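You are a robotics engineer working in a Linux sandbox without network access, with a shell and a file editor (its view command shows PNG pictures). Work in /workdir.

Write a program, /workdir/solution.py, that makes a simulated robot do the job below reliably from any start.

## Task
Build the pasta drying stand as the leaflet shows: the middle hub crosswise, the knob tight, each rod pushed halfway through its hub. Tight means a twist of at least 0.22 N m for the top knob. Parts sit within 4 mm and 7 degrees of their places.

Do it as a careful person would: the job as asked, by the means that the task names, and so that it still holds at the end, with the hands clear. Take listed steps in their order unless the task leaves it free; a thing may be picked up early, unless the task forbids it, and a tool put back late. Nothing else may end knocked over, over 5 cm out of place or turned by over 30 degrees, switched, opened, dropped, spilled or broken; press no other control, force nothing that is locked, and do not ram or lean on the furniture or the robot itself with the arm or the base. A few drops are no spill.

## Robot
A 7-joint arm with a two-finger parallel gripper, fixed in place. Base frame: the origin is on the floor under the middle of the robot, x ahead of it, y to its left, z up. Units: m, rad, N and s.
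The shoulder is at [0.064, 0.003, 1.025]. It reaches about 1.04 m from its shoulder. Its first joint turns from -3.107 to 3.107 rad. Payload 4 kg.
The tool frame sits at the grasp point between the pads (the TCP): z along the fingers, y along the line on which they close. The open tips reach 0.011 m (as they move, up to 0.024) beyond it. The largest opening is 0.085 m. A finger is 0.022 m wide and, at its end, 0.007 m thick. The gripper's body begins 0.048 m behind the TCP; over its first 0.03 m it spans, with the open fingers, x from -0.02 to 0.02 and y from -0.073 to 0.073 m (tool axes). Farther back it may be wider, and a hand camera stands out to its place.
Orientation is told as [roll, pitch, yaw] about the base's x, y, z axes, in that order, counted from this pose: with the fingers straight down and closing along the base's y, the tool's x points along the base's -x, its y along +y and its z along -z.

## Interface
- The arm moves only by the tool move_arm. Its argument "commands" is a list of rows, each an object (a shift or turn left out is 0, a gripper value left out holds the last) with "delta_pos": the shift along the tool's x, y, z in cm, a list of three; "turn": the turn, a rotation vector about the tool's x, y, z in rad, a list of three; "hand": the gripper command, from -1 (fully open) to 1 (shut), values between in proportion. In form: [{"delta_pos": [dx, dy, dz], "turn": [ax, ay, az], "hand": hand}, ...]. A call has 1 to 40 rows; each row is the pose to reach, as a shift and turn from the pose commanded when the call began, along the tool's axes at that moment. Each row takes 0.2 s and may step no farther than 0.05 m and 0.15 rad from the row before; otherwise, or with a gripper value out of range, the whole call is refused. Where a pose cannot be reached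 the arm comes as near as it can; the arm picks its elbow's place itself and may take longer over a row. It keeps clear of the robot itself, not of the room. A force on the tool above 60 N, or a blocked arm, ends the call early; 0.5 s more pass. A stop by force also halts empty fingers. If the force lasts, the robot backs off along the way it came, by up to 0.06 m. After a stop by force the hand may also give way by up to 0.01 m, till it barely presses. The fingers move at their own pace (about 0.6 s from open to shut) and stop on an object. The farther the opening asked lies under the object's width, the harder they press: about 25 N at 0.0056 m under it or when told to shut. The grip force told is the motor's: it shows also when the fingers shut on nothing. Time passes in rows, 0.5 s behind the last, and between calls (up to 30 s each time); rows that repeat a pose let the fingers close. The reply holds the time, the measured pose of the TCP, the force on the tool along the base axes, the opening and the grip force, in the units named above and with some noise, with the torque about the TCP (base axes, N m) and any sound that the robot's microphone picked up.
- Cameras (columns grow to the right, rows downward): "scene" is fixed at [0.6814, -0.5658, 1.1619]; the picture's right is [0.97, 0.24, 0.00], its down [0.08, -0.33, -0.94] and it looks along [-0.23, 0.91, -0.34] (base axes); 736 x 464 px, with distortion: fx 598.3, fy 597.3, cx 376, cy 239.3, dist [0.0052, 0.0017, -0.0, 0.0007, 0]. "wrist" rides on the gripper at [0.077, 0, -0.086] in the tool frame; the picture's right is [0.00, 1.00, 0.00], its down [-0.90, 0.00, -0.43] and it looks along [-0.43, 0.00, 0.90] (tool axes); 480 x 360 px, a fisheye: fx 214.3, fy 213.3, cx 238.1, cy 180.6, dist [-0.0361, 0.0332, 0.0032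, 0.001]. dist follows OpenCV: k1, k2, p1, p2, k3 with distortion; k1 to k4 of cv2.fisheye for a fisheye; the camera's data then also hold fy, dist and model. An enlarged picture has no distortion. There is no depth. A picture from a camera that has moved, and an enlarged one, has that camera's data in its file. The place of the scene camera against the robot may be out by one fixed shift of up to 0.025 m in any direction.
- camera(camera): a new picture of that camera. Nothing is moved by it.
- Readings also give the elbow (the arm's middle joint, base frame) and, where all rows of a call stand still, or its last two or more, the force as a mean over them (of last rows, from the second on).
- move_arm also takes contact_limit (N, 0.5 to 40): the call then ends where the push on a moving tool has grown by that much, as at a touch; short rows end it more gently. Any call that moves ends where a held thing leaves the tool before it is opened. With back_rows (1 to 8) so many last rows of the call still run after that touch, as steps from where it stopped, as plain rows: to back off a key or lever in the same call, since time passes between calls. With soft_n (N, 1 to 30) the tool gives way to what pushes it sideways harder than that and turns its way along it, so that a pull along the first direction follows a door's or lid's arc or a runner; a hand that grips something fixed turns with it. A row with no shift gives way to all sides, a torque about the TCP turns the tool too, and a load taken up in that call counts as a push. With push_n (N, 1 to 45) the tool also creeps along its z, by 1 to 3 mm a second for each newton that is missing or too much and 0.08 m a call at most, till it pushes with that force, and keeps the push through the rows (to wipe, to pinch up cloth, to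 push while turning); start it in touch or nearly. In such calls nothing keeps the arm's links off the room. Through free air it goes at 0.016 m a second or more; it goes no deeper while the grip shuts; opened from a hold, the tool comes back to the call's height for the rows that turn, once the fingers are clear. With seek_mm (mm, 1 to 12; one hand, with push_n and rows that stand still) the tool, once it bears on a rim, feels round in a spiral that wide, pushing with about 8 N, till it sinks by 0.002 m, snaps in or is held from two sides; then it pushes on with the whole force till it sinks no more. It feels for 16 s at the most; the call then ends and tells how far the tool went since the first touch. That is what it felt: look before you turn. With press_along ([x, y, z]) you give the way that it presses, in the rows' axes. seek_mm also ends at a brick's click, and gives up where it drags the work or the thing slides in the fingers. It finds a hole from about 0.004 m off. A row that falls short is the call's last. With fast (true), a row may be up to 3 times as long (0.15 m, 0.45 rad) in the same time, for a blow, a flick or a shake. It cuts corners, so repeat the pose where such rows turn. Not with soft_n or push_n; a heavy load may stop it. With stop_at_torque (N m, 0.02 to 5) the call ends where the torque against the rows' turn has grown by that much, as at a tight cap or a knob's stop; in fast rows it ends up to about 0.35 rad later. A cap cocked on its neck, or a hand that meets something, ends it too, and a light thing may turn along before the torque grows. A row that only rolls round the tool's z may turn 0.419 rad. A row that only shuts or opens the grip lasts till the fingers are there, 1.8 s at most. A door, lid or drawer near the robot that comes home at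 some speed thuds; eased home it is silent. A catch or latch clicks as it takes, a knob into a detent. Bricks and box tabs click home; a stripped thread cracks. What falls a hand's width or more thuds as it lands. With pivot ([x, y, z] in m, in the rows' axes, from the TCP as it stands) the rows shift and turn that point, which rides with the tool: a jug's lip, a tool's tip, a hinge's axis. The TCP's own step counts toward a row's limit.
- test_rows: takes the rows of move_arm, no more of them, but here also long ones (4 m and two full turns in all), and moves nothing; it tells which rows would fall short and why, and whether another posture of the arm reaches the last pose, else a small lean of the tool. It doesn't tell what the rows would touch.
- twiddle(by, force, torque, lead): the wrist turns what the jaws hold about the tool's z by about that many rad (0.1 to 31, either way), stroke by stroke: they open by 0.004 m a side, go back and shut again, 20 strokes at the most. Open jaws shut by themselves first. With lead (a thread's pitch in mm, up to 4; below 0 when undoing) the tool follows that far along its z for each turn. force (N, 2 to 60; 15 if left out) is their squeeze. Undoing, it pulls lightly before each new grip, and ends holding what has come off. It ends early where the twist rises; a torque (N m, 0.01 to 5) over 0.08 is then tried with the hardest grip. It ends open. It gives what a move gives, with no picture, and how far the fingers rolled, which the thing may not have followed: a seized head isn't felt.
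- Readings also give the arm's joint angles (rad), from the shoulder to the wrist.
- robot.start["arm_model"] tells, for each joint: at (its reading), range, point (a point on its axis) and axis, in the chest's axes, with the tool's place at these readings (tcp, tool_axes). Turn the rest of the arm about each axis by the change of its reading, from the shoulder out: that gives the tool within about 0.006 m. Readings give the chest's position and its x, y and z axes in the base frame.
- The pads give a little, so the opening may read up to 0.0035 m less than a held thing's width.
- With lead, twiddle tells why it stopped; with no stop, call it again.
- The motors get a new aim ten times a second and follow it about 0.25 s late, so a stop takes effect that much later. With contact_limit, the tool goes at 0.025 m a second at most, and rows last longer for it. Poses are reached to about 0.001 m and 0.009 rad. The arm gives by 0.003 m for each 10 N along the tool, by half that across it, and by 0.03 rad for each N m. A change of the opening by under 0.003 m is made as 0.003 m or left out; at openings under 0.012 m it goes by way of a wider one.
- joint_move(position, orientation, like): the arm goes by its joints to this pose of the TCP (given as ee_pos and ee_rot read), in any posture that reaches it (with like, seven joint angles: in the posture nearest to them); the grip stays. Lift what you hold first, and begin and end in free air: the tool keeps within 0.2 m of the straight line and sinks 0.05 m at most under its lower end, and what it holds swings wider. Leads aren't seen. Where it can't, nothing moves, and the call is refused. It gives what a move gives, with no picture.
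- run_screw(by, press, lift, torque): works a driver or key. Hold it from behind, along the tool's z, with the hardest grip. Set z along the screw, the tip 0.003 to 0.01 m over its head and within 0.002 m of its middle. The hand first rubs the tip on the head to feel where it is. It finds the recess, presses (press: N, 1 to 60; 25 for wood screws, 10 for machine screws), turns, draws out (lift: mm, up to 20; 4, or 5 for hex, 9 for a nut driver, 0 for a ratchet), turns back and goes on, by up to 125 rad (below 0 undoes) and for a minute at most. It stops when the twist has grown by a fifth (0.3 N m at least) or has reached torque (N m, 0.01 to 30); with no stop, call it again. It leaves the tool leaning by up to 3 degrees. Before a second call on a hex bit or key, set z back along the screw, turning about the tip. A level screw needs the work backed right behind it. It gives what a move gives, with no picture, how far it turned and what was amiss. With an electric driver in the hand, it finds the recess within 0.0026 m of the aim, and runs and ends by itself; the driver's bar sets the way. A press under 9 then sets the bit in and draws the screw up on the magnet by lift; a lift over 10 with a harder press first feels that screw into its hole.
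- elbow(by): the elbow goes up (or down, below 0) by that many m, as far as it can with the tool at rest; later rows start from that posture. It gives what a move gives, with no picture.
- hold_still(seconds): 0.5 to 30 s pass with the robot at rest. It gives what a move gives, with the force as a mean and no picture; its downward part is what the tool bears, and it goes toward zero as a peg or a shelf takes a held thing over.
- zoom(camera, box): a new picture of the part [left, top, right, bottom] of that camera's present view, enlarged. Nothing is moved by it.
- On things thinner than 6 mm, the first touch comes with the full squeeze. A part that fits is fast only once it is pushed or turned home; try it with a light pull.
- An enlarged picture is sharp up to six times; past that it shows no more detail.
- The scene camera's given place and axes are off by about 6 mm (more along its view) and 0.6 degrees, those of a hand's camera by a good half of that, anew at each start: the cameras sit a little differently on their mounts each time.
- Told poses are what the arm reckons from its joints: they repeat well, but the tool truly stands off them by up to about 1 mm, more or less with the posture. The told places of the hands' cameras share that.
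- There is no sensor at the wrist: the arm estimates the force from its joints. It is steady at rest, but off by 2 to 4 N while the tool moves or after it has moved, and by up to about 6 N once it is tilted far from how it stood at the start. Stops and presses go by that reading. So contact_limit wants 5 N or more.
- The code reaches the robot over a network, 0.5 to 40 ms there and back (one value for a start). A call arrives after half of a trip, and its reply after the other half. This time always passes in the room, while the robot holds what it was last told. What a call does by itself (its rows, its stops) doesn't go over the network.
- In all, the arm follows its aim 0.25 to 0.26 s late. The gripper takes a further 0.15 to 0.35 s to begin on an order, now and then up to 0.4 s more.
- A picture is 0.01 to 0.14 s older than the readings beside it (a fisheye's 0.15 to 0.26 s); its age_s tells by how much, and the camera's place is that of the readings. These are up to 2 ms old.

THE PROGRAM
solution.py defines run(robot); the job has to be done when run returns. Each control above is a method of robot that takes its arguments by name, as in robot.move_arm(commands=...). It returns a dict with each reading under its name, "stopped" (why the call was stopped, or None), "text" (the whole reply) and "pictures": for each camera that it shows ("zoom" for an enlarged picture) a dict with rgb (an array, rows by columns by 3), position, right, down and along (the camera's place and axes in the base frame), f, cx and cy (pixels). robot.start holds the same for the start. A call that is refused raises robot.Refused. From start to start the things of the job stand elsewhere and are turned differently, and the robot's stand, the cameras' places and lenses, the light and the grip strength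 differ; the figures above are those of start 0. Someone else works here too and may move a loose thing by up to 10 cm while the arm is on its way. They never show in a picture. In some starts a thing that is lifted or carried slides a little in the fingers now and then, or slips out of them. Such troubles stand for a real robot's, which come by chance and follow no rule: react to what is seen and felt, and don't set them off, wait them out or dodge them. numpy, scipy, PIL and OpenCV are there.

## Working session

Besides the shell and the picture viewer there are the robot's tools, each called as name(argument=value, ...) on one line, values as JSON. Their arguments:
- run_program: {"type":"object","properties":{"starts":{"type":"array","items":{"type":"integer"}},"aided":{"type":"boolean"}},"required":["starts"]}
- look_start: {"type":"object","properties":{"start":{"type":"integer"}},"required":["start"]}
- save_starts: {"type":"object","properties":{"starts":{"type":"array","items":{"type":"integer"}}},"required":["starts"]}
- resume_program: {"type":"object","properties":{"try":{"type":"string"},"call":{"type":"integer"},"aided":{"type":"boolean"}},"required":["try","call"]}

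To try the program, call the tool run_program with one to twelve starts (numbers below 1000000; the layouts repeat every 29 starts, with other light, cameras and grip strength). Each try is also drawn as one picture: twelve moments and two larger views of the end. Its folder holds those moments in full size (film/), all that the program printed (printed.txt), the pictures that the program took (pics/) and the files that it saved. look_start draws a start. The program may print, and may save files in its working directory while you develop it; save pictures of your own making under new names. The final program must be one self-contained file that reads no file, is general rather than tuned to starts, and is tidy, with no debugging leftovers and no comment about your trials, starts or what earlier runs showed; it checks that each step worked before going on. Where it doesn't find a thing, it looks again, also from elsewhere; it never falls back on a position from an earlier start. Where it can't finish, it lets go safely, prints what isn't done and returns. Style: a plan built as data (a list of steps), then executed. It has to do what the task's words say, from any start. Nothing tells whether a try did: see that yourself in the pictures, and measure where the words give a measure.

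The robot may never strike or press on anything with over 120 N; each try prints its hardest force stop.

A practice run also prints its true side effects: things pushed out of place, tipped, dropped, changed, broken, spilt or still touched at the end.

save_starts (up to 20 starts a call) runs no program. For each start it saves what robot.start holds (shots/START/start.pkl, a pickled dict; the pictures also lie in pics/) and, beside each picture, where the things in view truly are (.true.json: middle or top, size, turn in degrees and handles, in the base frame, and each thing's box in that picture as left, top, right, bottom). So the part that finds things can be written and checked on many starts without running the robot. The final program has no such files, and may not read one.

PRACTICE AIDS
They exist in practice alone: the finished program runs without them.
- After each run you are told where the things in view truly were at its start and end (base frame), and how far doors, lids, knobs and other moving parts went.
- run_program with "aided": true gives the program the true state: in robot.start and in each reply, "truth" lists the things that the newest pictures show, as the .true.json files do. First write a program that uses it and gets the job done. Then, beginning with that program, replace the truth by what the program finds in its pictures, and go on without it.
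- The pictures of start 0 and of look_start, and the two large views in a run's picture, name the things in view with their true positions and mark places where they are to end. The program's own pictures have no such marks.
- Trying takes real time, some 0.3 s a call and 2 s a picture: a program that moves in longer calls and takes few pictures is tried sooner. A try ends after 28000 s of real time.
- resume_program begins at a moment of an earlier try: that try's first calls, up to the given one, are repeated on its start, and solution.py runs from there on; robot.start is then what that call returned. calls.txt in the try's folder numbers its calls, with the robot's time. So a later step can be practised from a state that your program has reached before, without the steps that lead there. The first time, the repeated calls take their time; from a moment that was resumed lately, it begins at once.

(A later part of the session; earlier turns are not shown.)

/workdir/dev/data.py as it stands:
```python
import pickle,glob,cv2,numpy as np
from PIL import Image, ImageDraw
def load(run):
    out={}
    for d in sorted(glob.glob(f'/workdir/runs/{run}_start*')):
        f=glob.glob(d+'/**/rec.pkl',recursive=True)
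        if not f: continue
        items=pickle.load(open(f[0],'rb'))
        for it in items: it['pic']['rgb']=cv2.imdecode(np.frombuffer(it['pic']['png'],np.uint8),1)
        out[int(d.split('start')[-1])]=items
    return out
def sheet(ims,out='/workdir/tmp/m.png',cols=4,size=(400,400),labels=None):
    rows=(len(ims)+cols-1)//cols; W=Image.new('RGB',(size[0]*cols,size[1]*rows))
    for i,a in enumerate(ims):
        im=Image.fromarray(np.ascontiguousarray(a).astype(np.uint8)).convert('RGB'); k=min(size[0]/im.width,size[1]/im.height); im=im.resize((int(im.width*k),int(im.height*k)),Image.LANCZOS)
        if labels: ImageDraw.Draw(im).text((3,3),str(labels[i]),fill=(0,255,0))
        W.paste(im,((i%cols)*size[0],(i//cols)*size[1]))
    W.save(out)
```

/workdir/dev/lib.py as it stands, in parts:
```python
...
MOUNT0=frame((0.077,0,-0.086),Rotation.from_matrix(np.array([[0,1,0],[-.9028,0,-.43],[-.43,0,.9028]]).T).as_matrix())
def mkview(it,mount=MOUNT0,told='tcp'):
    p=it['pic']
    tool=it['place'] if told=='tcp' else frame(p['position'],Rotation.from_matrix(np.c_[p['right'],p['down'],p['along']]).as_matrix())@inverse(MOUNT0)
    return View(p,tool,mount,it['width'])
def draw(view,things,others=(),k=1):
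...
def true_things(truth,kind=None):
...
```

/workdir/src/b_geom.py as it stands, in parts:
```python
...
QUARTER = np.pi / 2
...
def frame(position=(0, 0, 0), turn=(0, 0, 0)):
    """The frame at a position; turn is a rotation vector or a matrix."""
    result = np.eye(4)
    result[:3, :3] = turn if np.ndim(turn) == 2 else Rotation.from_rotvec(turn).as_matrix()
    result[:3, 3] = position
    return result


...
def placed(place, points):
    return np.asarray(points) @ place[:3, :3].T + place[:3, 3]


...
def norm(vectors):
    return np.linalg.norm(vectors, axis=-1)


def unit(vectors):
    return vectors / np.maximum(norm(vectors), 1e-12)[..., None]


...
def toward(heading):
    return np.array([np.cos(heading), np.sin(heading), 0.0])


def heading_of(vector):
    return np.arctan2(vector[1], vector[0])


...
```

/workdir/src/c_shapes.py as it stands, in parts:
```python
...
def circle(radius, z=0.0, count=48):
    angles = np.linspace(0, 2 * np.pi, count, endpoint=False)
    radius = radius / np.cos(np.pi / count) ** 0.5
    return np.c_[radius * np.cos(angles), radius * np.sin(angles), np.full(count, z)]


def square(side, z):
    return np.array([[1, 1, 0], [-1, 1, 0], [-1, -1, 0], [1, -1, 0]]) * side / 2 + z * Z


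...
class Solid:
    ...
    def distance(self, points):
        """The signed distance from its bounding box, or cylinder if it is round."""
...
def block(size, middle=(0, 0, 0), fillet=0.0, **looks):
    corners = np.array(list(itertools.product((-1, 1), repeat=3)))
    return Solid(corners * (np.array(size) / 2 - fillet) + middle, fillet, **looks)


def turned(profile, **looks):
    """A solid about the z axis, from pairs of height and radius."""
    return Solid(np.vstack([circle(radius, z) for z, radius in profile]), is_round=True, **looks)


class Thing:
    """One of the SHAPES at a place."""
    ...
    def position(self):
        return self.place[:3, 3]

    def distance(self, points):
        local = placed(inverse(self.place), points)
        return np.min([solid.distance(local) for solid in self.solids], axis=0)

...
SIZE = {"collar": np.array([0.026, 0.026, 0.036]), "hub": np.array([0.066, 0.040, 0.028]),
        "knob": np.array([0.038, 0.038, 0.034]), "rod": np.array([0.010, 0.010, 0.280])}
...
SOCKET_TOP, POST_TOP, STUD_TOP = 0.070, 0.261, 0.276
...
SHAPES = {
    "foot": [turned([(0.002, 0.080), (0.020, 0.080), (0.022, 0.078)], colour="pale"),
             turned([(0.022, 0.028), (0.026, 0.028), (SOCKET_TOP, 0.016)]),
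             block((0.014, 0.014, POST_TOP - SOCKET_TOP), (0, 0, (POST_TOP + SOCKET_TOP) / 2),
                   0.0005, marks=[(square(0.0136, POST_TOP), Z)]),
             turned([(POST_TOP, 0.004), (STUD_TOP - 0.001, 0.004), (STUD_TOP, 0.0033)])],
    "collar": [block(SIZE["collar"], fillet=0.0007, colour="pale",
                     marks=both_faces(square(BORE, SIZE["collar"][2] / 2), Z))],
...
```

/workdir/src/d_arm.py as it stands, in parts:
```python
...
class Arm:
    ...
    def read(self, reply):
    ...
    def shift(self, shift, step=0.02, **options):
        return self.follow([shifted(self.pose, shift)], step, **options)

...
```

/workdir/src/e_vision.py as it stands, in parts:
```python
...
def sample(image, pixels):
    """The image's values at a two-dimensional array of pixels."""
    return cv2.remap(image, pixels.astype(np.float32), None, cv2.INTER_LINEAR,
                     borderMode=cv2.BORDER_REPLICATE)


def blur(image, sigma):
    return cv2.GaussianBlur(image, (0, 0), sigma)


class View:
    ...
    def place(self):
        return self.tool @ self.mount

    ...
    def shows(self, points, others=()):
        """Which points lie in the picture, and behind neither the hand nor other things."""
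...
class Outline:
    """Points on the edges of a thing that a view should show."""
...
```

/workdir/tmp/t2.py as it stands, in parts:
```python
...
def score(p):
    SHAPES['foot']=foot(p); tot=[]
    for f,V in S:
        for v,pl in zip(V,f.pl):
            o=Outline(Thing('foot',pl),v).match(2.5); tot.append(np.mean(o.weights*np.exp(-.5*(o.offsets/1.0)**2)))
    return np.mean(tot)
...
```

```bash
cd /workdir && cat > tmp/t3.py <<'E'
exec(open('/workdir/dev/lib.py').read())
D=load('012')
def foot(p):
    return [turned([(0.002, p['R']), (p['H'], p['R'])], colour="pale"),
             turned([(0.020, p['sr']), (p['sh'], p['sr']), (SOCKET_TOP, 0.016)]),
             block((p['w'], p['w'], p['top'] - SOCKET_TOP), (0, 0, (p['top'] + SOCKET_TOP) / 2), p['fil'], marks=[(square(p['mk'], p['top']), Z)]),
             turned([(p['top'], p['st']), (p['stt'] - 0.001, p['st']), (p['stt'], p['st']-0.0007)])]
p0=dict(R=.08,H=.019,sr=.0298,sh=.024,w=.014,top=.261,fil=.0007,mk=.0138,st=.0039,stt=.276)
S={s:[mkview(it) for it in its if it['tag'].startswith('cal')] for s,its in list(D.items())[::2]}
for ch in ({},{'top':.260},{'top':.259},{'top':.262},{'H':.018},{'H':.018,'top':.260},{'H':.020},{'w':.0139}):
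    SHAPES['foot']=foot({**p0,**ch}); R=[]
    for s,V in S.items():
        f0=true_things(D[s][0]['truth'],'foot')[0]; f=Thing('foot',f0.place.copy())
        for v in V: v.mount=MOUNT0
        fit(f,V,[.01,.01,.01,0,0,.1],reach=0.006,mount_spread=[.004]*3+[.007]*3)
        sc=fit(f,V,[.01,.01,.01,0,0,.1],reach=0.001,mount_spread=[.004]*3+[.007]*3); R.append([sc*100,(f.position-f0.position)[2]*1000,(V[0].mount[2,3]+.086)*1000])
    print(ch,np.mean(R,0),np.std(R,0),flush=True)
E
python3 tmp/t3.py
```

```text
{} [84.99 -0.41 -0.93] [2.48 0.35 2.09]
{'top': 0.26} [83.62 -0.17 -1.19] [1.97 0.44 2.25]
{'top': 0.259} [81.74 -0.23 -1.2 ] [2.09 0.51 2.34]
{'top': 0.262} [83.83 -0.79 -0.69] [2.11 0.35 2.11]
{'H': 0.018} [83.38  0.08 -0.69] [2.27 0.48 2.12]
{'H': 0.018, 'top': 0.26} [83.53  0.61 -1.  ] [2.57 0.4  2.14]
{'H': 0.02} [84.54 -0.98 -1.36] [2.1  0.52 2.17]
{'w': 0.0139} [85.24 -0.38 -0.89] [2.68 0.38 2.14]
```

```bash
cd /workdir && python3 - <<'E'
import re
s=open('src/c_shapes.py').read()
a=s.index('    "foot": ['); b=s.index('    "collar": [block')
s=s[:a]+'''    "foot": [turned([(0.002, 0.080), (0.019, 0.080)], colour="pale"),
             turned([(0.020, 0.0298), (0.024, 0.0298), (SOCKET_TOP, 0.016)]),
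             block((0.014, 0.014, POST_TOP - SOCKET_TOP), (0, 0, (POST_TOP + SOCKET_TOP) / 2),
                   0.0007, marks=[(square(0.0138, POST_TOP), Z)]),
             turned([(POST_TOP, 0.0039), (STUD_TOP - 0.001, 0.0039), (STUD_TOP, 0.0032)])],
    "leaflet": [block((0.42, 0.002, 0.297), (0, 0, 0.1485), colour="pale")],
'''+s[b:]
open('src/c_shapes.py','w').write(s)
E
cat > src/f_find.py <<'E'

# ---------------------------------------------------------------- searching pictures

def edge_field(image, sigma):
    """The image's slope, scaled so that every clear edge has nearly unit length."""
    slope = np.stack(np.gradient(blur(image, sigma))[::-1], -1)
    return slope / (norm(slope) + 0.06 / sigma)[..., None]


def grid(span, step, axes=(X, Y)):
    """Shifts on a square grid along two axes."""
    steps = np.arange(-round(span / step), round(span / step) + 1) * step
    return np.array(list(itertools.product(steps, steps))) @ axes


def likeliest(guesses, view, shifts, others=(), count=3):
    """The few guesses that match the view best, each moved by its best shift."""
    step = norm(shifts[1] - shifts[0]) * view.lens.focal[0] / norm(guesses[0].position - view.eye)
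    sigma = max(1.0, 0.6 * step)
    fields, ranked = {}, []
    for guess in guesses:
        colour = guess.solids[0].colour
        outline = Outline(guess, view, others, spacing=max(5, 2 * sigma))
        mine = outline.colours == colour
        if mine.sum() < 12:
            continue
        if colour not in fields:
            fields[colour] = edge_field(view.tints[colour], sigma)
        pixels = view.pixels(placed(guess.place, outline.points[mine]) + shifts[:, None])
        inward = -np.sum(sample(fields[colour], pixels) * outline.normals[mine], axis=-1)
        inward *= ((pixels > 0) & (pixels < view.lens.size)).all(-1)
        scores = np.mean(np.maximum(inward, 0) ** 3, axis=1)
        ranked.append((scores.max(), Thing(guess.kind, frame(shifts[scores.argmax()]) @ guess.place)))
    return [thing for _, thing in sorted(ranked, key=lambda pair: -pair[0])[:count]]


def best_fit(guesses, view, spread, others=(), **options):
    """Fits every guess; gives the best one and its score."""
    scores = [fit(guess, [view], spread, others, **options) for guess in guesses]
    return (guesses[int(np.argmax(scores))], max(scores)) if guesses else (None, 0.0)


class Map:
    """What a view shows of one level, as seen from straight above."""

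    def __init__(self, view, height, cell, others=()):
        steps = np.arange(-1.2, 1.2, cell / (view.eye[2] - height)) * (view.eye[2] - height)
        x, y = np.meshgrid(steps + view.eye[0], steps + view.eye[1])
        self.points = np.dstack([x, y, np.full_like(x, height)])
        coarse = self.points[::3, ::3]
        seen = view.shows(coarse.reshape(-1, 3), others).reshape(coarse.shape[:2])
        self.seen = np.kron(seen, np.ones((3, 3), np.float32))[:len(x), :len(x)]
        pixels = view.pixels(self.points)
        self.tints = {name: sample(tint, pixels) for name, tint in view.tints.items()}

    def mean(self, tint, sigma):
        return blur(self.tints[tint] * self.seen, sigma) / (blur(self.seen, sigma) + 1e-3)


def peaks(scores, apart, least):
    """The indices of the local maxima above least, the highest first."""
    highest = cv2.dilate(scores, np.ones((2 * apart + 1,) * 2, np.uint8))
    found = np.argwhere((scores >= highest) & (scores > least))
    return [tuple(at) for at in sorted(found, key=lambda at: -scores[tuple(at)])]


def spot_feet(view):
    """Guesses at the foot: pale discs, whose size tells how far below they are."""
    depth, cell = 0.5, 0.003
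    above = Map(view, view.eye[2] - depth, cell)
    field = edge_field(above.tints["pale"], 1.2) * above.seen[..., None]
    radii, scores = np.arange(16, 45), []
    for radius in radii:
        offsets = np.dstack(np.meshgrid(*[np.arange(-radius - 1, radius + 2)] * 2))
        ring = np.maximum(1 - np.abs(norm(offsets) - radius), 0)
        kernel = -unit(offsets) * (ring / ring.sum())[..., None]
        scores.append(sum(cv2.filter2D(field[..., i], -1, kernel[..., i]) for i in (0, 1)))
    guesses = []
    for at in peaks(np.max(scores, axis=0), 10, 0.4)[:3]:
        scale = SHAPES["foot"][0].half[0] / (cell * radii[np.argmax(scores, axis=0)[at]])
        guesses.append(Thing("foot", frame(view.eye + scale * (above.points[at] - view.eye) - 0.019 * Z)))
    return guesses


def spot_leaflet(view, foot):
    """The leaflet that stands near the foot and faces the camera, and its score."""
    guesses = [Thing("leaflet", frame(foot.position + 0.25 * toward(heading) - 0.01 * Z,
                                      (heading - QUARTER) * Z) @ frame(turn=-0.48 * X))
               for heading in np.arange(0, 2 * np.pi, 0.1)]
    guesses = [guess for guess in guesses if guess.place[:3, 1] @ (view.eye - guess.position) < 0]
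    return best_fit(likeliest(guesses, view, grid(0.24, 0.012), [foot]), view,
                    [0.03, 0.03, 0.002, 0, 0, 0.1], [foot], reach=0.02)


def spot_blobs(view, tint, height, others):
    """Places where something of a part's size stands out by a tint, the clearest first."""
    above = Map(view, height, 0.003, others)
    scores = (above.mean(tint, 3) - above.mean(tint, 10)) * above.seen
    return [above.points[at] for at in peaks(scores, 6, 0.08)]


def spot_rods(view, height, others):
    """Guesses at rods: light stripes of a rod's size, the clearest first."""
    cell = 0.002
    above = Map(view, height, cell, others)
    size, length = above.seen.shape, round(SIZE["rod"][2] / cell)
    along = np.r_[np.full(10, -1.0), np.ones(length + 1), np.full(10, -1.0)][None] / length
    angles, scores = np.arange(0, 180, 1.5), []
    for angle in angles:
        turn = cv2.getRotationMatrix2D((size[0] / 2, size[1] / 2), angle, 1)
        light = cv2.blur(cv2.warpAffine(above.tints["light"], turn, size), (3, 3))
        ridge = light - np.maximum(np.roll(light, 4, 0), np.roll(light, -4, 0))
        ridge = ridge / (np.abs(ridge) + 0.1) * cv2.warpAffine(above.seen, turn, size)
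        stripe = cv2.filter2D(np.maximum(ridge, 0), -1, along, borderType=cv2.BORDER_CONSTANT)
        scores.append(cv2.warpAffine(stripe, turn, size, flags=cv2.WARP_INVERSE_MAP | cv2.INTER_LINEAR))
    guesses, best = [], np.argmax(scores, axis=0)
    for at in peaks(np.max(scores, axis=0), 4, 0.15):
        place = frame(above.points[at], np.radians(angles[best[at]]) * Z) @ frame(turn=QUARTER * Y)
        if all(other.distance(placed(place, np.outer([-0.07, 0, 0.07], Z))).mean() > 0.008
               for other in guesses):
            guesses.append(Thing("rod", place))
    return guesses

E
cat > tmp/t4.py <<'E'
exec(open('/workdir/dev/lib.py').read())
D=load('012'); ims=[]
for s,its in D.items():
    v=mkview(its[0]); T=true_things(its[0]['truth']); f0=[t for t in T if t.kind=='foot'][0]
    t=time.time(); G=spot_feet(v); t1=time.time()
    print(s,'feet',[(g.position-f0.position)*1000 for g in G],end=' ')
    f,sc=best_fit(G,v,[.01,.01,.02,0,0,0],reach=0.01); print('%.2f'%sc,(f.position-f0.position)*1000)
    t2=time.time(); L,sc=spot_leaflet(v,f); t3=time.time()
    lt=[x for x in its[0]['truth'] if 'leaflet' in x['name']]
    print('   leaf %.2f'%sc,np.degrees(heading_of(L.place[:3,0])),(frame(turn=[0,0,np.pi/4])[:3,:3]@(L.position-lt[0]['centre'])*1000) if lt else '')
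    for tint,kinds in (('red',('hub','knob')),('pale',('collar',))):
        B=spot_blobs(v,tint,f.position[2]+0.022,[f,L]); B=[b for b in B if norm(b-f.position)<0.6]
        print('  ',tint,[int(min(norm((b-x.position)[:2]) for x in T if x.kind in kinds)*1000) for b in B][:14])
    t4=time.time(); Rr=spot_rods(v,f.position[2]+0.019,[f,L]); t5=time.time()
    print('   rods',[int(min(norm((b.position-x.position)[:2]) for x in T if x.kind=='rod')*1000) for b in Rr][:14],'times',np.diff([t,t1,t2,t3,t4,t5]))
    ims.append(draw(v,[f,L]+Rr[:6]))
sheet(ims,cols=4,size=(480,360))
E
python3 tmp/t4.py
```

```text
29 feet [array([-4.85, -0.43, 13.17])] 0.83 [-3.    2.09 -0.62]
   leaf 0.86 -45.151776674357116 
   red [6, 8, 2, 8]
   pale [10, 78, 131, 124, 275, 164, 4, 121, 233, 219, 109, 5, 135, 296]
   rods [5, 6, 5, 4, 4, 190, 270, 445, 184, 594, 330, 346, 326, 282] times [0.46 0.03 1.23 0.1  1.8 ]
30 feet [array([-0.88,  1.9 , 12.94])] 0.80 [2.35 2.84 1.36]
   leaf 0.91 -44.00177674466122 
   red [3, 2, 3, 2]
   pale [3, 6, 305, 408, 131, 258, 207, 384, 87, 209, 12, 259, 331, 65]
   rods [6, 8, 6, 9, 7, 226, 390, 168, 186, 19, 311, 577, 370, 286] times [0.42 0.03 1.3  0.11 1.68]
32 feet [array([-0.46, -1.92, 12.87]), array([263.05,  86.5 , -90.76])] 0.85 [1.6  1.33 2.02]
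   leaf 0.93 -44.653738040482274 
   red [1, 2, 1, 1, 33]
   pale [282, 374, 4, 5, 286, 226, 233, 103, 11, 190, 74, 322, 72, 129]
   rods [3, 3, 2, 5, 7, 179, 265, 165, 159, 4, 89, 440, 189, 19] times [0.4  0.06 1.24 0.09 1.6 ]
33 feet [array([-2.41, -2.79, 12.84])] 0.77 [0.42 0.97 5.56]
   leaf 0.98 -45.11623732493652 
   red [5, 3, 3, 5, 31]
   pale [13, 127, 170, 2, 2, 139, 104, 106, 86, 93, 274, 227, 107, 273]
   rods [1, 1, 2, 1, 3, 237, 181, 397, 85, 196, 358, 338, 95, 343] times [0.4  0.03 1.25 0.09 1.59]
35 feet [array([-2.62,  5.33, 12.8 ]), array([ 289.9 ,   76.58, -117.2 ])] 0.85 [0.46 5.49 1.65]
   leaf 0.92 -45.288126991477995 
   red [12, 7, 7, 8]
   pale [209, 5, 5, 173, 4, 340, 88, 216, 99, 148, 212, 100, 141, 92]
   rods [4, 4, 5, 5, 3, 296, 159, 163, 172, 365, 193, 330, 451, 273] times [0.42 0.06 1.25 0.09 1.64]
36 feet [array([-7.77,  0.66, 12.94]), array([ 176.72,  348.18, -344.59])] 0.77 [-3.95  3.55  3.44]
   leaf 0.88 -45.25227344647165 
   red [8, 7, 6, 8]
   pale [7, 9, 2, 220, 108, 172, 89, 357, 188, 619, 139, 131, 249, 249]
   rods [5, 7, 7, 7, 5, 204, 169, 458, 336, 330, 340, 304, 311, 594] times [0.42 0.06 1.29 0.1  1.75]
37 feet [array([ 3.96,  1.7 , 12.97]), array([286.37,  91.86, -90.66])] 0.84 [3.75 1.5  5.2 ]
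   leaf 0.87 -45.18756806563852 
   red [2, 7, 3, 29]
   pale [194, 252, 340, 3, 5, 196, 66, 164, 342, 167, 174, 137, 113, 78]
   rods [4, 1, 5, 3, 5, 209, 322, 175, 315, 14, 362, 302, 158, 181] times [0.4  0.06 1.24 0.1  1.65]
42 feet [array([ -8.4 , -12.43,  13.17])] 0.62 [-9.18 -7.33  9.14]
   leaf 0.78 -45.85667327571637 
   red [3, 8, 3, 9, 35]
   pale [2, 8, 4, 78, 141, 167, 89, 355, 182, 162, 82, 159, 129, 180]
   rods [12, 14, 15, 16, 14, 448, 11, 413, 178, 377, 549, 343, 166, 254] times [0.39 0.03 1.29 0.1  1.62]
48 feet [array([-5.97, -0.29, 12.97])] 0.84 [-1.99  0.9  -0.5 ]
   leaf 0.88 -44.9998291376402 
   red [3, 4, 32, 32, 9, 7, 352, 253]
   pale [8, 4, 180, 238, 720, 104, 88, 590, 609, 261, 596, 91, 610, 130]
   rods [4, 2, 4, 5, 3, 184, 166, 254, 320, 302, 178, 327, 392, 419] times [0.38 0.03 1.21 0.12 1.58]
51 feet [array([ 2.02,  2.01, 12.6 ]), array([351.09,  18.8 , -91.03])] 0.84 [2.98 6.   2.83]
   leaf 0.91 -44.86009486704753 
   red [8, 14, 11, 25, 22, 21, 10, 235, 228, 217]
   pale [9, 61, 10, 9, 117, 60, 178, 430, 134, 184, 229, 297, 134, 203]
   rods [7, 5, 8, 8, 6, 216, 159, 326, 313, 322, 616, 381, 417, 394] times [0.4  0.06 1.17 0.1  1.69]
55 feet [array([-2.66,  0.39, 12.27])] 0.87 [0.16 4.62 0.71]
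   leaf 0.94 -44.9290001343215 
   red [7, 7, 5, 31, 6, 349, 290, 267, 205]
   pale [2, 230, 6, 8, 197, 133, 98, 280, 318, 181, 101, 159, 299, 235]
   rods [5, 6, 5, 5, 5, 200, 454, 285, 163, 317, 320, 352, 290, 387] times [0.39 0.03 1.28 0.1  1.63]
56 feet [array([ 0.15,  1.7 , 12.84])] 0.83 [-1.36  2.32  5.16]
   leaf 0.87 -45.286868440258935 
   red [4, 4, 6, 31, 6]
   pale [7, 213, 250, 253, 18, 14, 170, 369, 540, 291, 472, 340, 193, 428]
   rods [3, 2, 3, 3, 4, 162, 324, 321, 397, 358, 327, 309, 542, 172] times [0.39 0.03 1.17 0.09 1.54]
```

View /workdir/tmp/m.png

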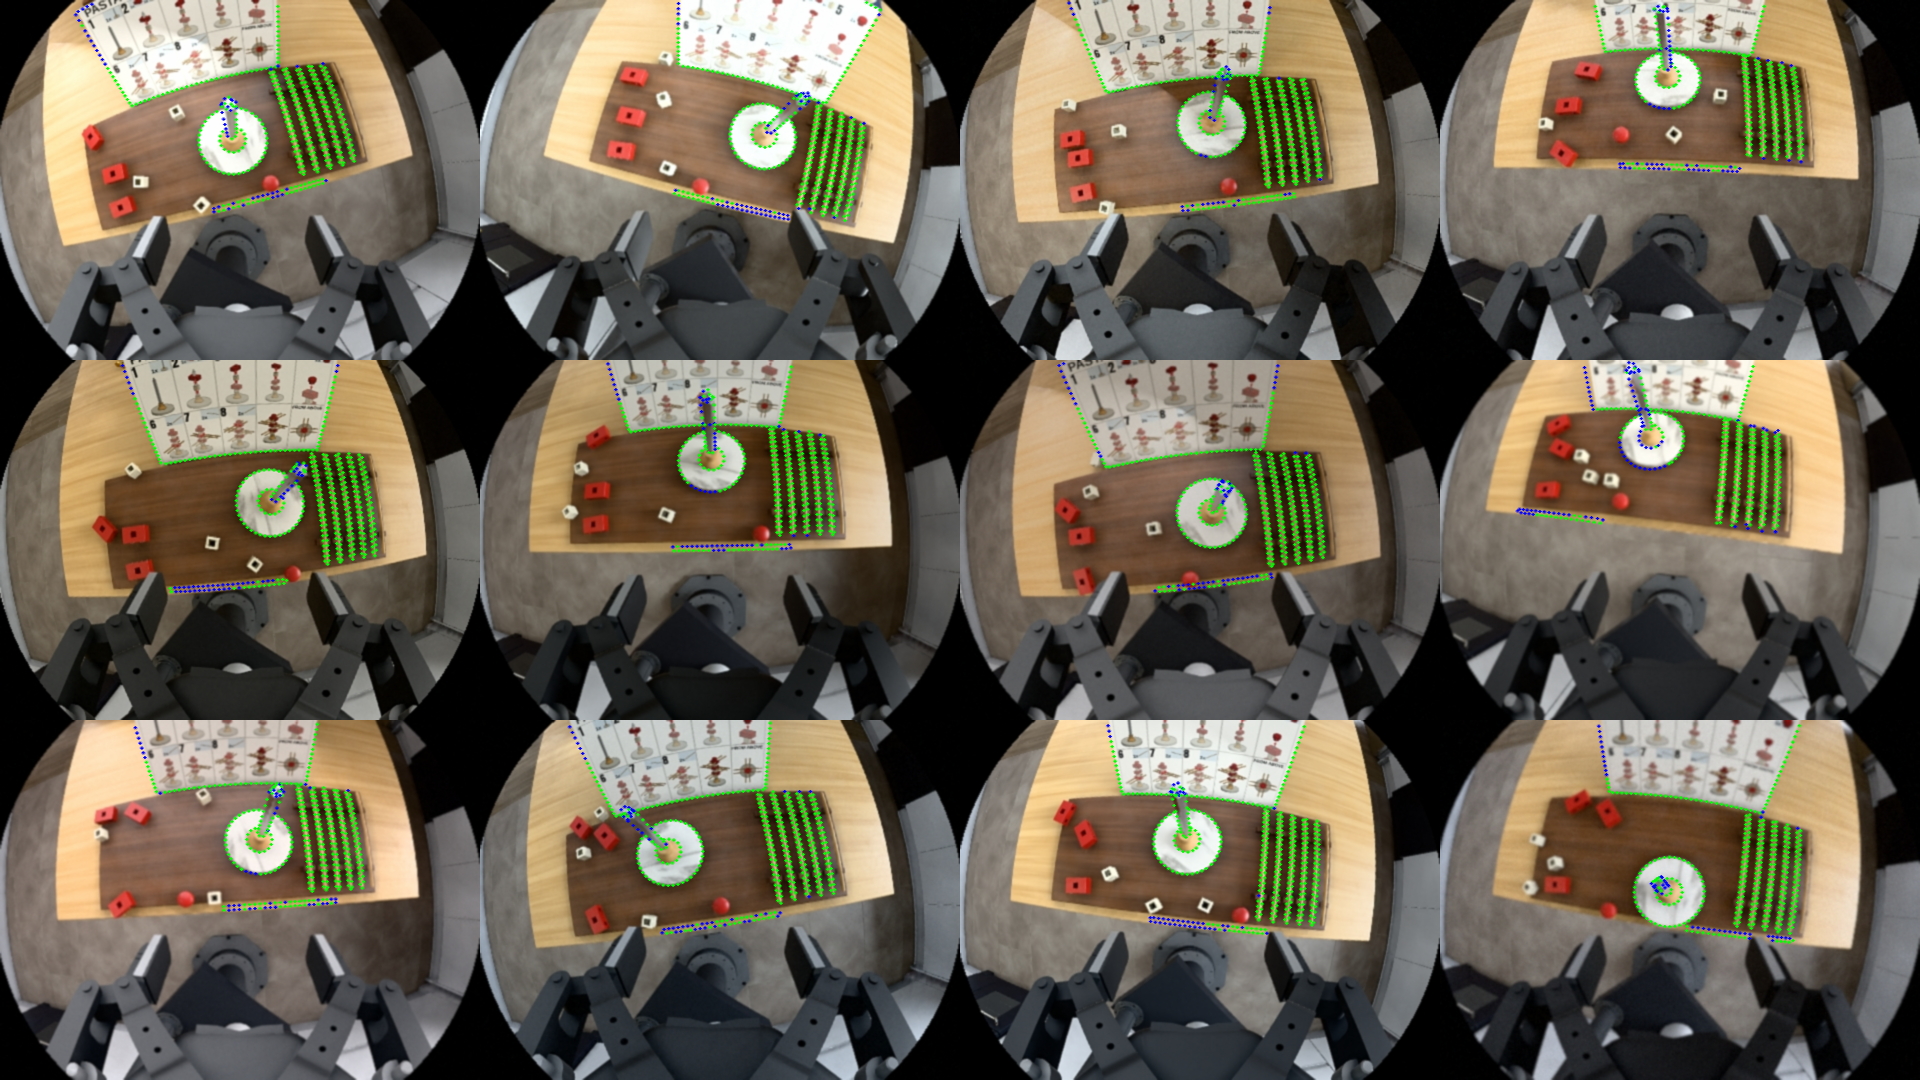

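```bash
cd /workdir && python3 - <<'E'
s=open('src/f_find.py').read()
a=s.index('def spot_blobs'); b=s.index('def spot_rods')
s=s[:a]+'''def spot_blobs(view, colour, height, others):
    """Places where something of a part's size stands out by its colour, the clearest first."""
    above = Map(view, height, 0.003, others)
    tint = above.tints[colour] + (0.6 * above.tints["light"] if colour == "pale" else 0)
    level = blur(tint * above.seen, 2.5) / (blur(above.seen, 2.5) + 1e-3)
    ring = [np.roll(np.where(above.seen, level, np.nan), at, (0, 1))
            for at in np.round(circle(13, count=12)[:, :2]).astype(int)]
    ring = np.sort(ring, axis=0)
    rank = (0.7 * np.isfinite(ring).sum(0)).astype(int)
    scores = np.nan_to_num(level - np.take_along_axis(ring, rank[None], 0)[0]) * above.seen
    return [above.points[at] for at in peaks(blur(scores.astype(np.float32), 1.5), 5, 0.1)]


'''+s[b:]
a=s.index('\n    def mean(self, tint'); b=s.index('\n\ndef peaks')
s=s[:a]+s[b:]
open('src/f_find.py','w').write(s)
E
cat > tmp/t5.py <<'E'
exec(open('/workdir/dev/lib.py').read())
D=load('012'); ims=[]; M={}
for s,its in D.items():
    T=true_things(its[0]['truth']); f0=[t for t in T if t.kind=='foot'][0]; f=Thing('foot',f0.place.copy())
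    V=[mkview(it) for it in its if it['tag']=='cal disc']
    fit(f,V,[.01,.01,.01,0,0,.1],reach=0.008,mount_spread=[.004]*3+[.007]*3)
    sc=fit(f,V,[.01,.01,.01,0,0,.1],reach=0.002,mount_spread=[.004]*3+[.007]*3); m=V[0].mount
    print(s,'%.2f'%sc,(f.position-f0.position)*1000,(m[:3,3]-MOUNT0[:3,3])*1000)
    v=mkview(its[0],m); L,sc=spot_leaflet(v,f); M[s]=(m,f.place,L.place)
    for tag in ('survey0','survey1','survey parts'):
      v=mkview([i for i in its if i['tag']==tag][0],m)
      for tint,kinds in (('red',('hub','knob')),('pale',('collar',))):
        B=spot_blobs(v,tint,f.position[2]+0.022,[f,L]); B=[b for b in B if norm(b-f.position)<0.6]
        print('  ',tint,[int(min(norm((b-x.position)[:2]) for x in T if x.kind in kinds)*1000) for b in B][:10],end='')
      print()
    for tag in ('rack1',):
        v=mkview([i for i in its if i['tag']==tag][0],m)
        Rr=spot_rods(v,f.position[2]+0.019,[f,L])[:9]; out=[]
        for r in Rr:
            sc=fit(r,[v],[.005,.005,.01,.03,.03,0],[f,L],axes=r.place[:3,:3],reach=0.005)
            x=min((x for x in T if x.kind=='rod'),key=lambda x:norm(x.position-r.position)); e=(r.position-x.position)*1000
            out.append('%.2f(%d,%d)'%(sc,norm(e[:2]),e[2]))
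        print('   ',tag,*out)
        if len(ims)<8: ims.append(draw(v,Rr))
pickle.dump(M,open('tmp/M012.pkl','wb'))
sheet(ims,cols=4,size=(480,480))
E
python3 tmp/t5.py
```

```text
29 0.93 [ 0.13 -0.48 -0.7 ] [ 2.55 -0.45 -2.94]
   red [10, 0, 20, 10, 7, 26, 20]   pale [4, 277, 2, 5, 175, 99, 267, 139, 104, 92]
   red [10, 0, 26, 6, 31, 11]   pale [1, 4, 177, 283, 3, 126, 100, 161, 337, 138]
   red [10, 18, 11, 12, 3, 15]   pale [3, 0, 129, 157, 145, 192, 285, 113, 147, 99]
    rack1 1.00(0,0) 1.00(1,0) 1.00(0,0) 0.99(0,0) 0.99(0,0) 0.99(0,0) 0.78(163,0) 0.13(18,0) 0.55(149,0)
30 0.92 [ 0.39 -0.1   0.01] [ 0.47 -0.97 -4.57]
   red [11, 4, 8, 12, 25, 19]   pale [2, 255, 297, 5, 407, 66, 145, 214, 287, 9]
   red [3, 13, 12, 30, 27, 33, 11]   pale [2, 292, 4, 231, 417, 327, 10, 260, 69, 197]
   red [11, 12, 9, 14]   pale [5, 211, 285, 1, 59, 302, 417, 133, 69, 394]
    rack1 0.99(0,0) 0.99(0,0) 0.99(0,0) 0.98(0,0) 0.99(0,0) 0.98(0,0) 0.68(164,0) 0.53(163,0) 0.49(182,0)
32 0.91 [-0.39 -0.67 -0.39] [-1.18  1.39  0.35]
   red [2, 5, 28, 4, 34, 2]   pale [281, 5, 381, 5, 213, 135, 7, 249, 145, 245]
   red [0, 34, 7, 38, 8, 28, 6]   pale [264, 8, 379, 212, 40, 134, 9, 39, 243, 307]
   red [0, 10, 4, 0]   pale [267, 297, 9, 376, 131, 225, 285, 9, 247, 477]
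    rack1 1.00(1,0) 1.00(1,0) 1.00(1,0) 1.00(1,0) 1.00(1,0) 0.99(1,0) 0.80(165,0) 0.14(17,0) 0.51(151,0)
33 0.90 [ 0.13  1.05 -0.38] [-1.46  0.12  2.87]
   red [12, 2, 12, 17, 20, 9, 26]   pale [13, 431, 4, 2, 184, 190, 142, 110, 282, 107]
   red [12, 0, 20, 12, 25, 4]   pale [6, 4, 15, 136, 193, 193, 150, 153, 284, 76]
   red [4, 10, 3, 8]   pale [8, 5, 5, 182, 160, 147, 325, 87, 282, 171]
    rack1 1.00(0,0) 0.99(0,0) 0.99(0,0) 0.99(1,0) 0.99(0,0) 0.99(1,0) 0.74(163,0) 0.15(18,0) 0.24(16,0)
35 0.91 [ 0.48  0.94 -0.42] [-1.28  0.4   0.36]
   red [10, 10, 2, 8, 19]   pale [4, 7, 211, 180, 350, 99, 4, 130, 343, 227]
   red [3, 8, 28, 7, 25, 13]   pale [6, 9, 210, 181, 97, 349, 6, 253, 229, 108]
   red [8, 14, 10, 12, 15, 6]   pale [217, 8, 73, 4, 169, 88, 351, 351, 5, 147]
    rack1 1.00(1,0) 1.00(1,0) 1.00(1,0) 0.99(0,0) 0.99(1,0) 0.99(1,0) 0.80(163,0) 0.62(132,0) 0.19(16,0)
36 0.92 [-0.41  0.42 -0.56] [ 0.94  0.68 -1.34]
   red [13, 4, 21, 12, 26, 6]   pale [10, 4, 234, 200, 5, 196, 378, 371, 296, 114]
   red [3, 8, 30, 31, 14, 13]   pale [13, 4, 192, 234, 196, 10, 382, 157, 147, 223]
   red [12, 11, 13, 9, 9, 275]   pale [4, 233, 3, 191, 6, 262, 269, 261, 204, 203]
    rack1 0.99(0,0) 0.98(0,0) 0.99(0,0) 0.99(0,0) 0.98(0,0) 0.94(0,0) 0.80(164,0) 0.60(134,0) 0.20(17,0)
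37 0.93 [-0.18  0.3  -1.08] [-3.48 -1.31  2.86]
   red [1, 12, 23, 6]   pale [4, 3, 197, 339, 205, 359, 161, 376, 6, 371]
   red [1, 29, 11, 7, 20, 18]   pale [5, 227, 3, 337, 197, 130, 351, 403, 317, 176]
   red [3, 5, 13]   pale [486, 190, 3, 342, 188, 331, 1, 163, 312, 2]
    rack1 0.99(0,0) 0.99(0,0) 0.99(0,0) 0.99(0,0) 0.98(0,0) 0.99(0,0) 0.72(164,0) 0.60(160,0) 0.09(18,-1)
42 0.91 [-0.28 -0.03 -0.54] [ 1.59  0.15 -5.66]
   red [1, 24, 11, 26, 5, 7]   pale [6, 4, 1, 162, 376, 181, 209, 365, 92, 99]
   red [2, 6, 9, 23, 27, 11]   pale [4, 3, 1, 214, 163, 179, 185, 379, 331, 195]
   red [10, 10, 13, 5, 12, 2, 169]   pale [4, 1, 1, 208, 183, 199, 368, 232, 277, 282]
    rack1 0.98(0,0) 0.95(0,0) 0.98(0,0) 0.97(0,0) 0.96(0,0) 0.94(0,0) 0.67(160,0) 0.34(14,0) 0.16(17,0)
48 0.93 [-0.35 -0.78 -0.1 ] [ 2.25 -0.88 -3.22]
   red [1, 7, 23, 32, 29, 8, 9]   pale [13, 206, 11, 8, 267, 133, 717, 360, 121, 65]
   red [36, 12, 32, 8, 33, 8, 16]   pale [122, 21, 4, 7, 181, 195, 268, 145, 665, 683]
   red [4, 0, 3, 5]   pale [10, 196, 463, 190, 265, 230, 212, 291, 6, 338]
    rack1 0.98(1,0) 0.98(1,0) 0.99(0,0) 0.99(0,0) 0.98(1,0) 0.99(0,0) 0.69(164,0) 0.62(151,0) 0.39(150,0)
51 0.92 [-0.33  0.59 -0.15] [-3.24  0.98 -1.95]
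   red [9, 3, 24, 24, 6, 5]   pale [4, 10, 176, 209, 433, 89, 64, 282, 204, 345]
   red [9, 3, 15, 9, 1]   pale [4, 234, 183, 3, 124, 433, 62, 352, 342, 77]
   red [5, 9, 6, 12, 8]   pale [3, 237, 60, 11, 185, 431, 156, 418, 194, 283]
    rack1 0.99(0,0) 0.99(0,0) 0.99(1,0) 0.99(1,0) 1.00(0,0) 0.99(1,0) 0.75(163,0) 0.32(17,0) 0.49(178,0)
55 0.93 [ 0.27  0.14 -0.72] [ 0.23  1.29 -1.97]
   red [5, 9, 31, 17, 6, 9]   pale [0, 6, 13, 206, 183, 329, 240, 226, 286, 297]
   red [5, 34, 7, 7, 9]   pale [6, 9, 210, 204, 183, 2, 330, 246, 70, 297]
   red [7, 9, 9, 16, 14, 4, 186]   pale [1, 7, 11, 307, 240, 155, 218, 157, 396, 387]
    rack1 1.00(1,0) 0.99(1,0) 0.99(1,0) 0.99(1,0) 0.99(0,0) 0.99(1,0) 0.75(162,0) 0.61(157,0) 0.44(17,-1)
56 0.90 [-0.64  0.1  -0.65] [0.64 1.13 1.25]
   red [3, 18, 11, 10, 30, 12, 339]   pale [7, 537, 8, 262, 3, 554, 380, 336, 411, 420]
   red [1, 19, 10, 29, 7, 13, 355, 194]   pale [6, 556, 339, 257, 530, 10, 5, 550, 260, 455]
   red [13, 13, 9, 1, 16, 139, 218, 222, 145]   pale [5, 366, 365, 259, 7, 373, 554, 7, 298, 310]
    rack1 0.95(0,0) 0.97(0,0) 0.95(0,0) 0.93(0,0) 0.97(0,0) 0.94(0,0) 0.80(158,0) 0.30(179,0) 0.49(185,0)
```

View /workdir/tmp/m.png

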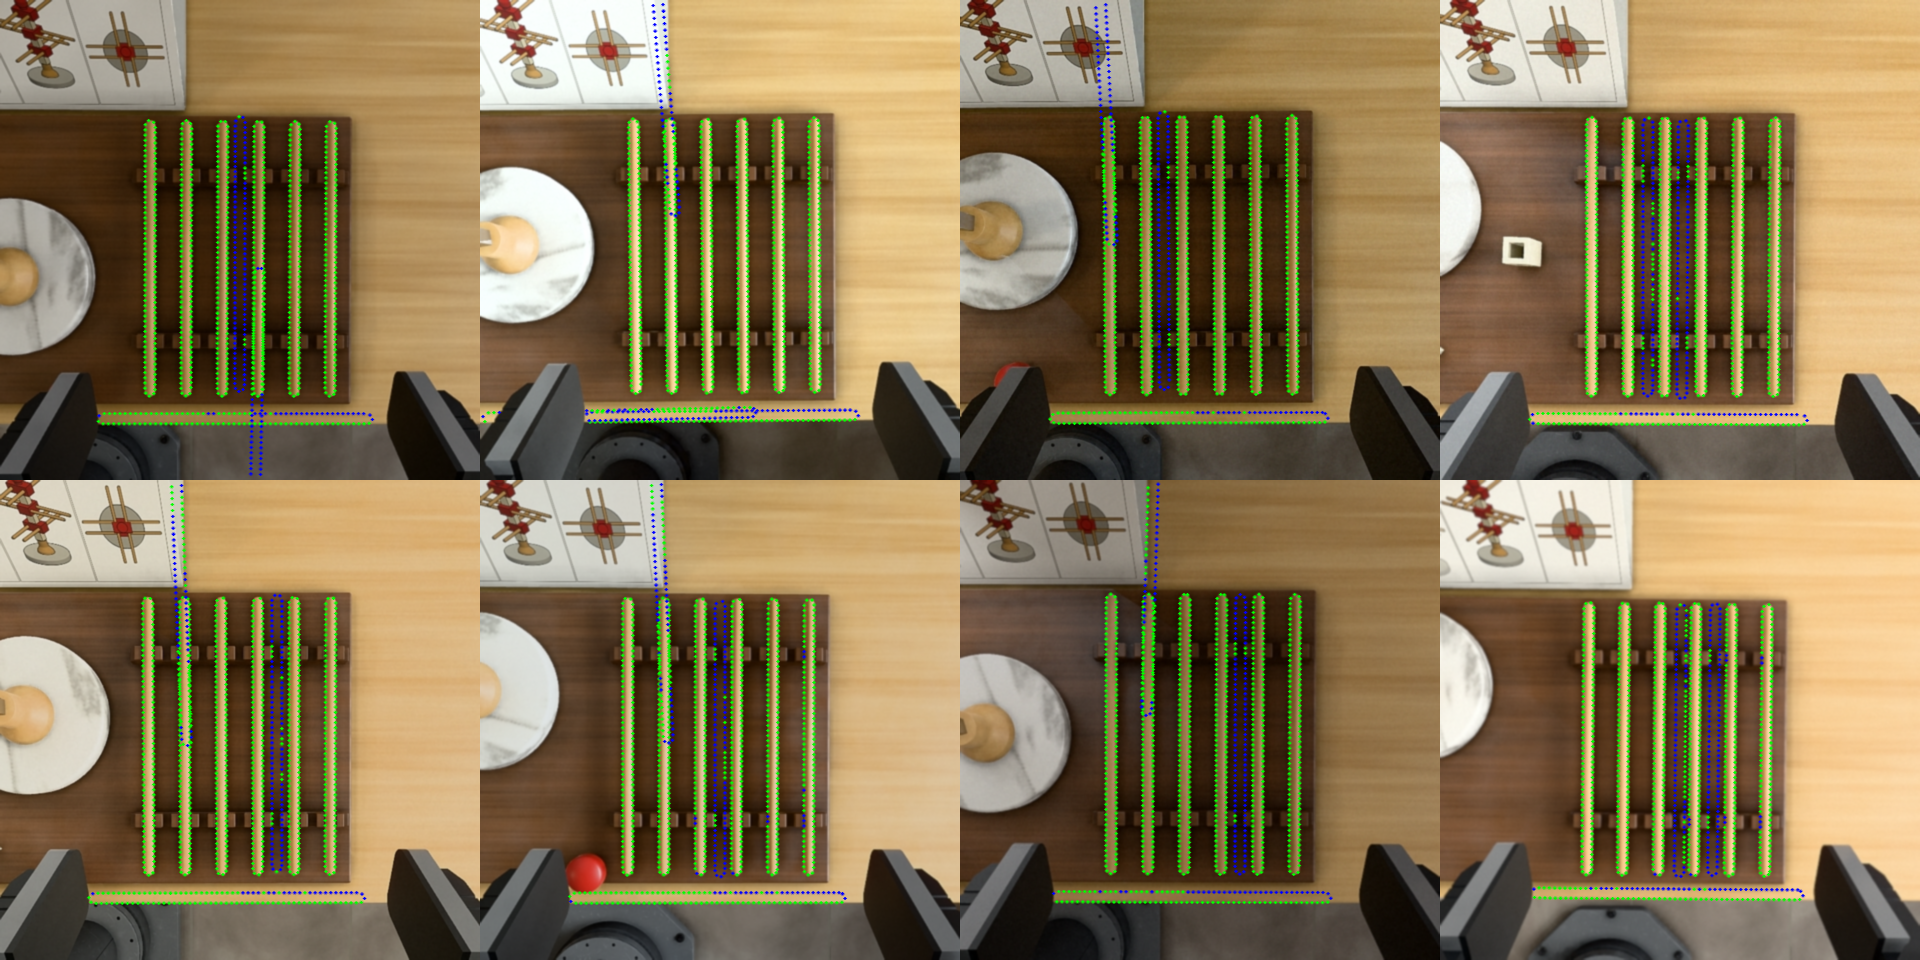

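```bash
cd /workdir && cat > tmp/t6.py <<'E'
exec(open('/workdir/dev/lib.py').read())
D=load('012'); ims=[]; M=pickle.load(open('tmp/M012.pkl','rb'))
for s,its in D.items():
    m,fp,lp=M[s]; f=Thing('foot',fp); L=Thing('leaflet',lp.copy())
    V=[mkview(i,m) for i in its if i['tag'].startswith('survey')]
    ax=frame(turn=-np.pi/4*Z)[:3,:3]
    sc=fit(L,V,[.02,.02,.01,.2,0,.05],[f],axes=ax,reach=0.02)
    print(s,'%.2f'%sc,np.arccos(L.place[2,2]),(L.position[2]-fp[2,3])*1000,ax.T@(L.position-lp[:3,3])*1000)
    M[s]=(m,fp,L.place)
    if s in (29,32,37,56):
        v=V[0]; im=draw(v,[L],k=2)
        B=[b for b in spot_blobs(v,'pale',fp[2,3]+.022,[f,L]) if norm(b-f.position)<.6]
        for i,b in enumerate(B[:12]): cv2.putText(im,str(i),tuple((2*v.pixels(b)).astype(int).tolist()),0,.6,(255,0,255),2)
        ims.append(im[:560])
pickle.dump(M,open('tmp/M012.pkl','wb'))
sheet(ims,cols=2,size=(860,500))
E
python3 tmp/t6.py
```

```text
29 0.91 0.5221017600467067 -6.579493183240359 [ 0.4  -2.62  3.48]
30 0.90 0.5188415701971532 -7.49432669146699 [-0.66 -1.55  2.55]
32 0.93 0.5237962393090337 -6.04980043148029 [ 0.33 -1.94  4.14]
33 0.93 0.5187035403841517 -7.3481703378665 [ 0.2  -2.02  2.62]
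35 0.93 0.5207317839975948 -6.437412908920637 [ 0.   -2.27  3.75]
36 0.92 0.521647516872671 -6.966554823883309 [ 0.   -2.15  3.13]
37 0.90 0.5212401551564881 -7.041676220610804 [ 0.18 -2.24  3.17]
42 0.89 0.5207597909910809 -8.257683474548582 [-0.13 -0.84  1.79]
48 0.82 0.5169583239607133 -7.4058582775831105 [-0.65 -2.23  2.7 ]
51 0.88 0.5208483500341325 -7.108612670275294 [ 0.27 -1.78  3.08]
55 0.93 0.5197043610406137 -6.686577758757584 [ 0.83 -2.23  3.45]
56 0.90 0.5155258485383987 -8.75547687763456 [-0.03 -0.55  1.47]
```

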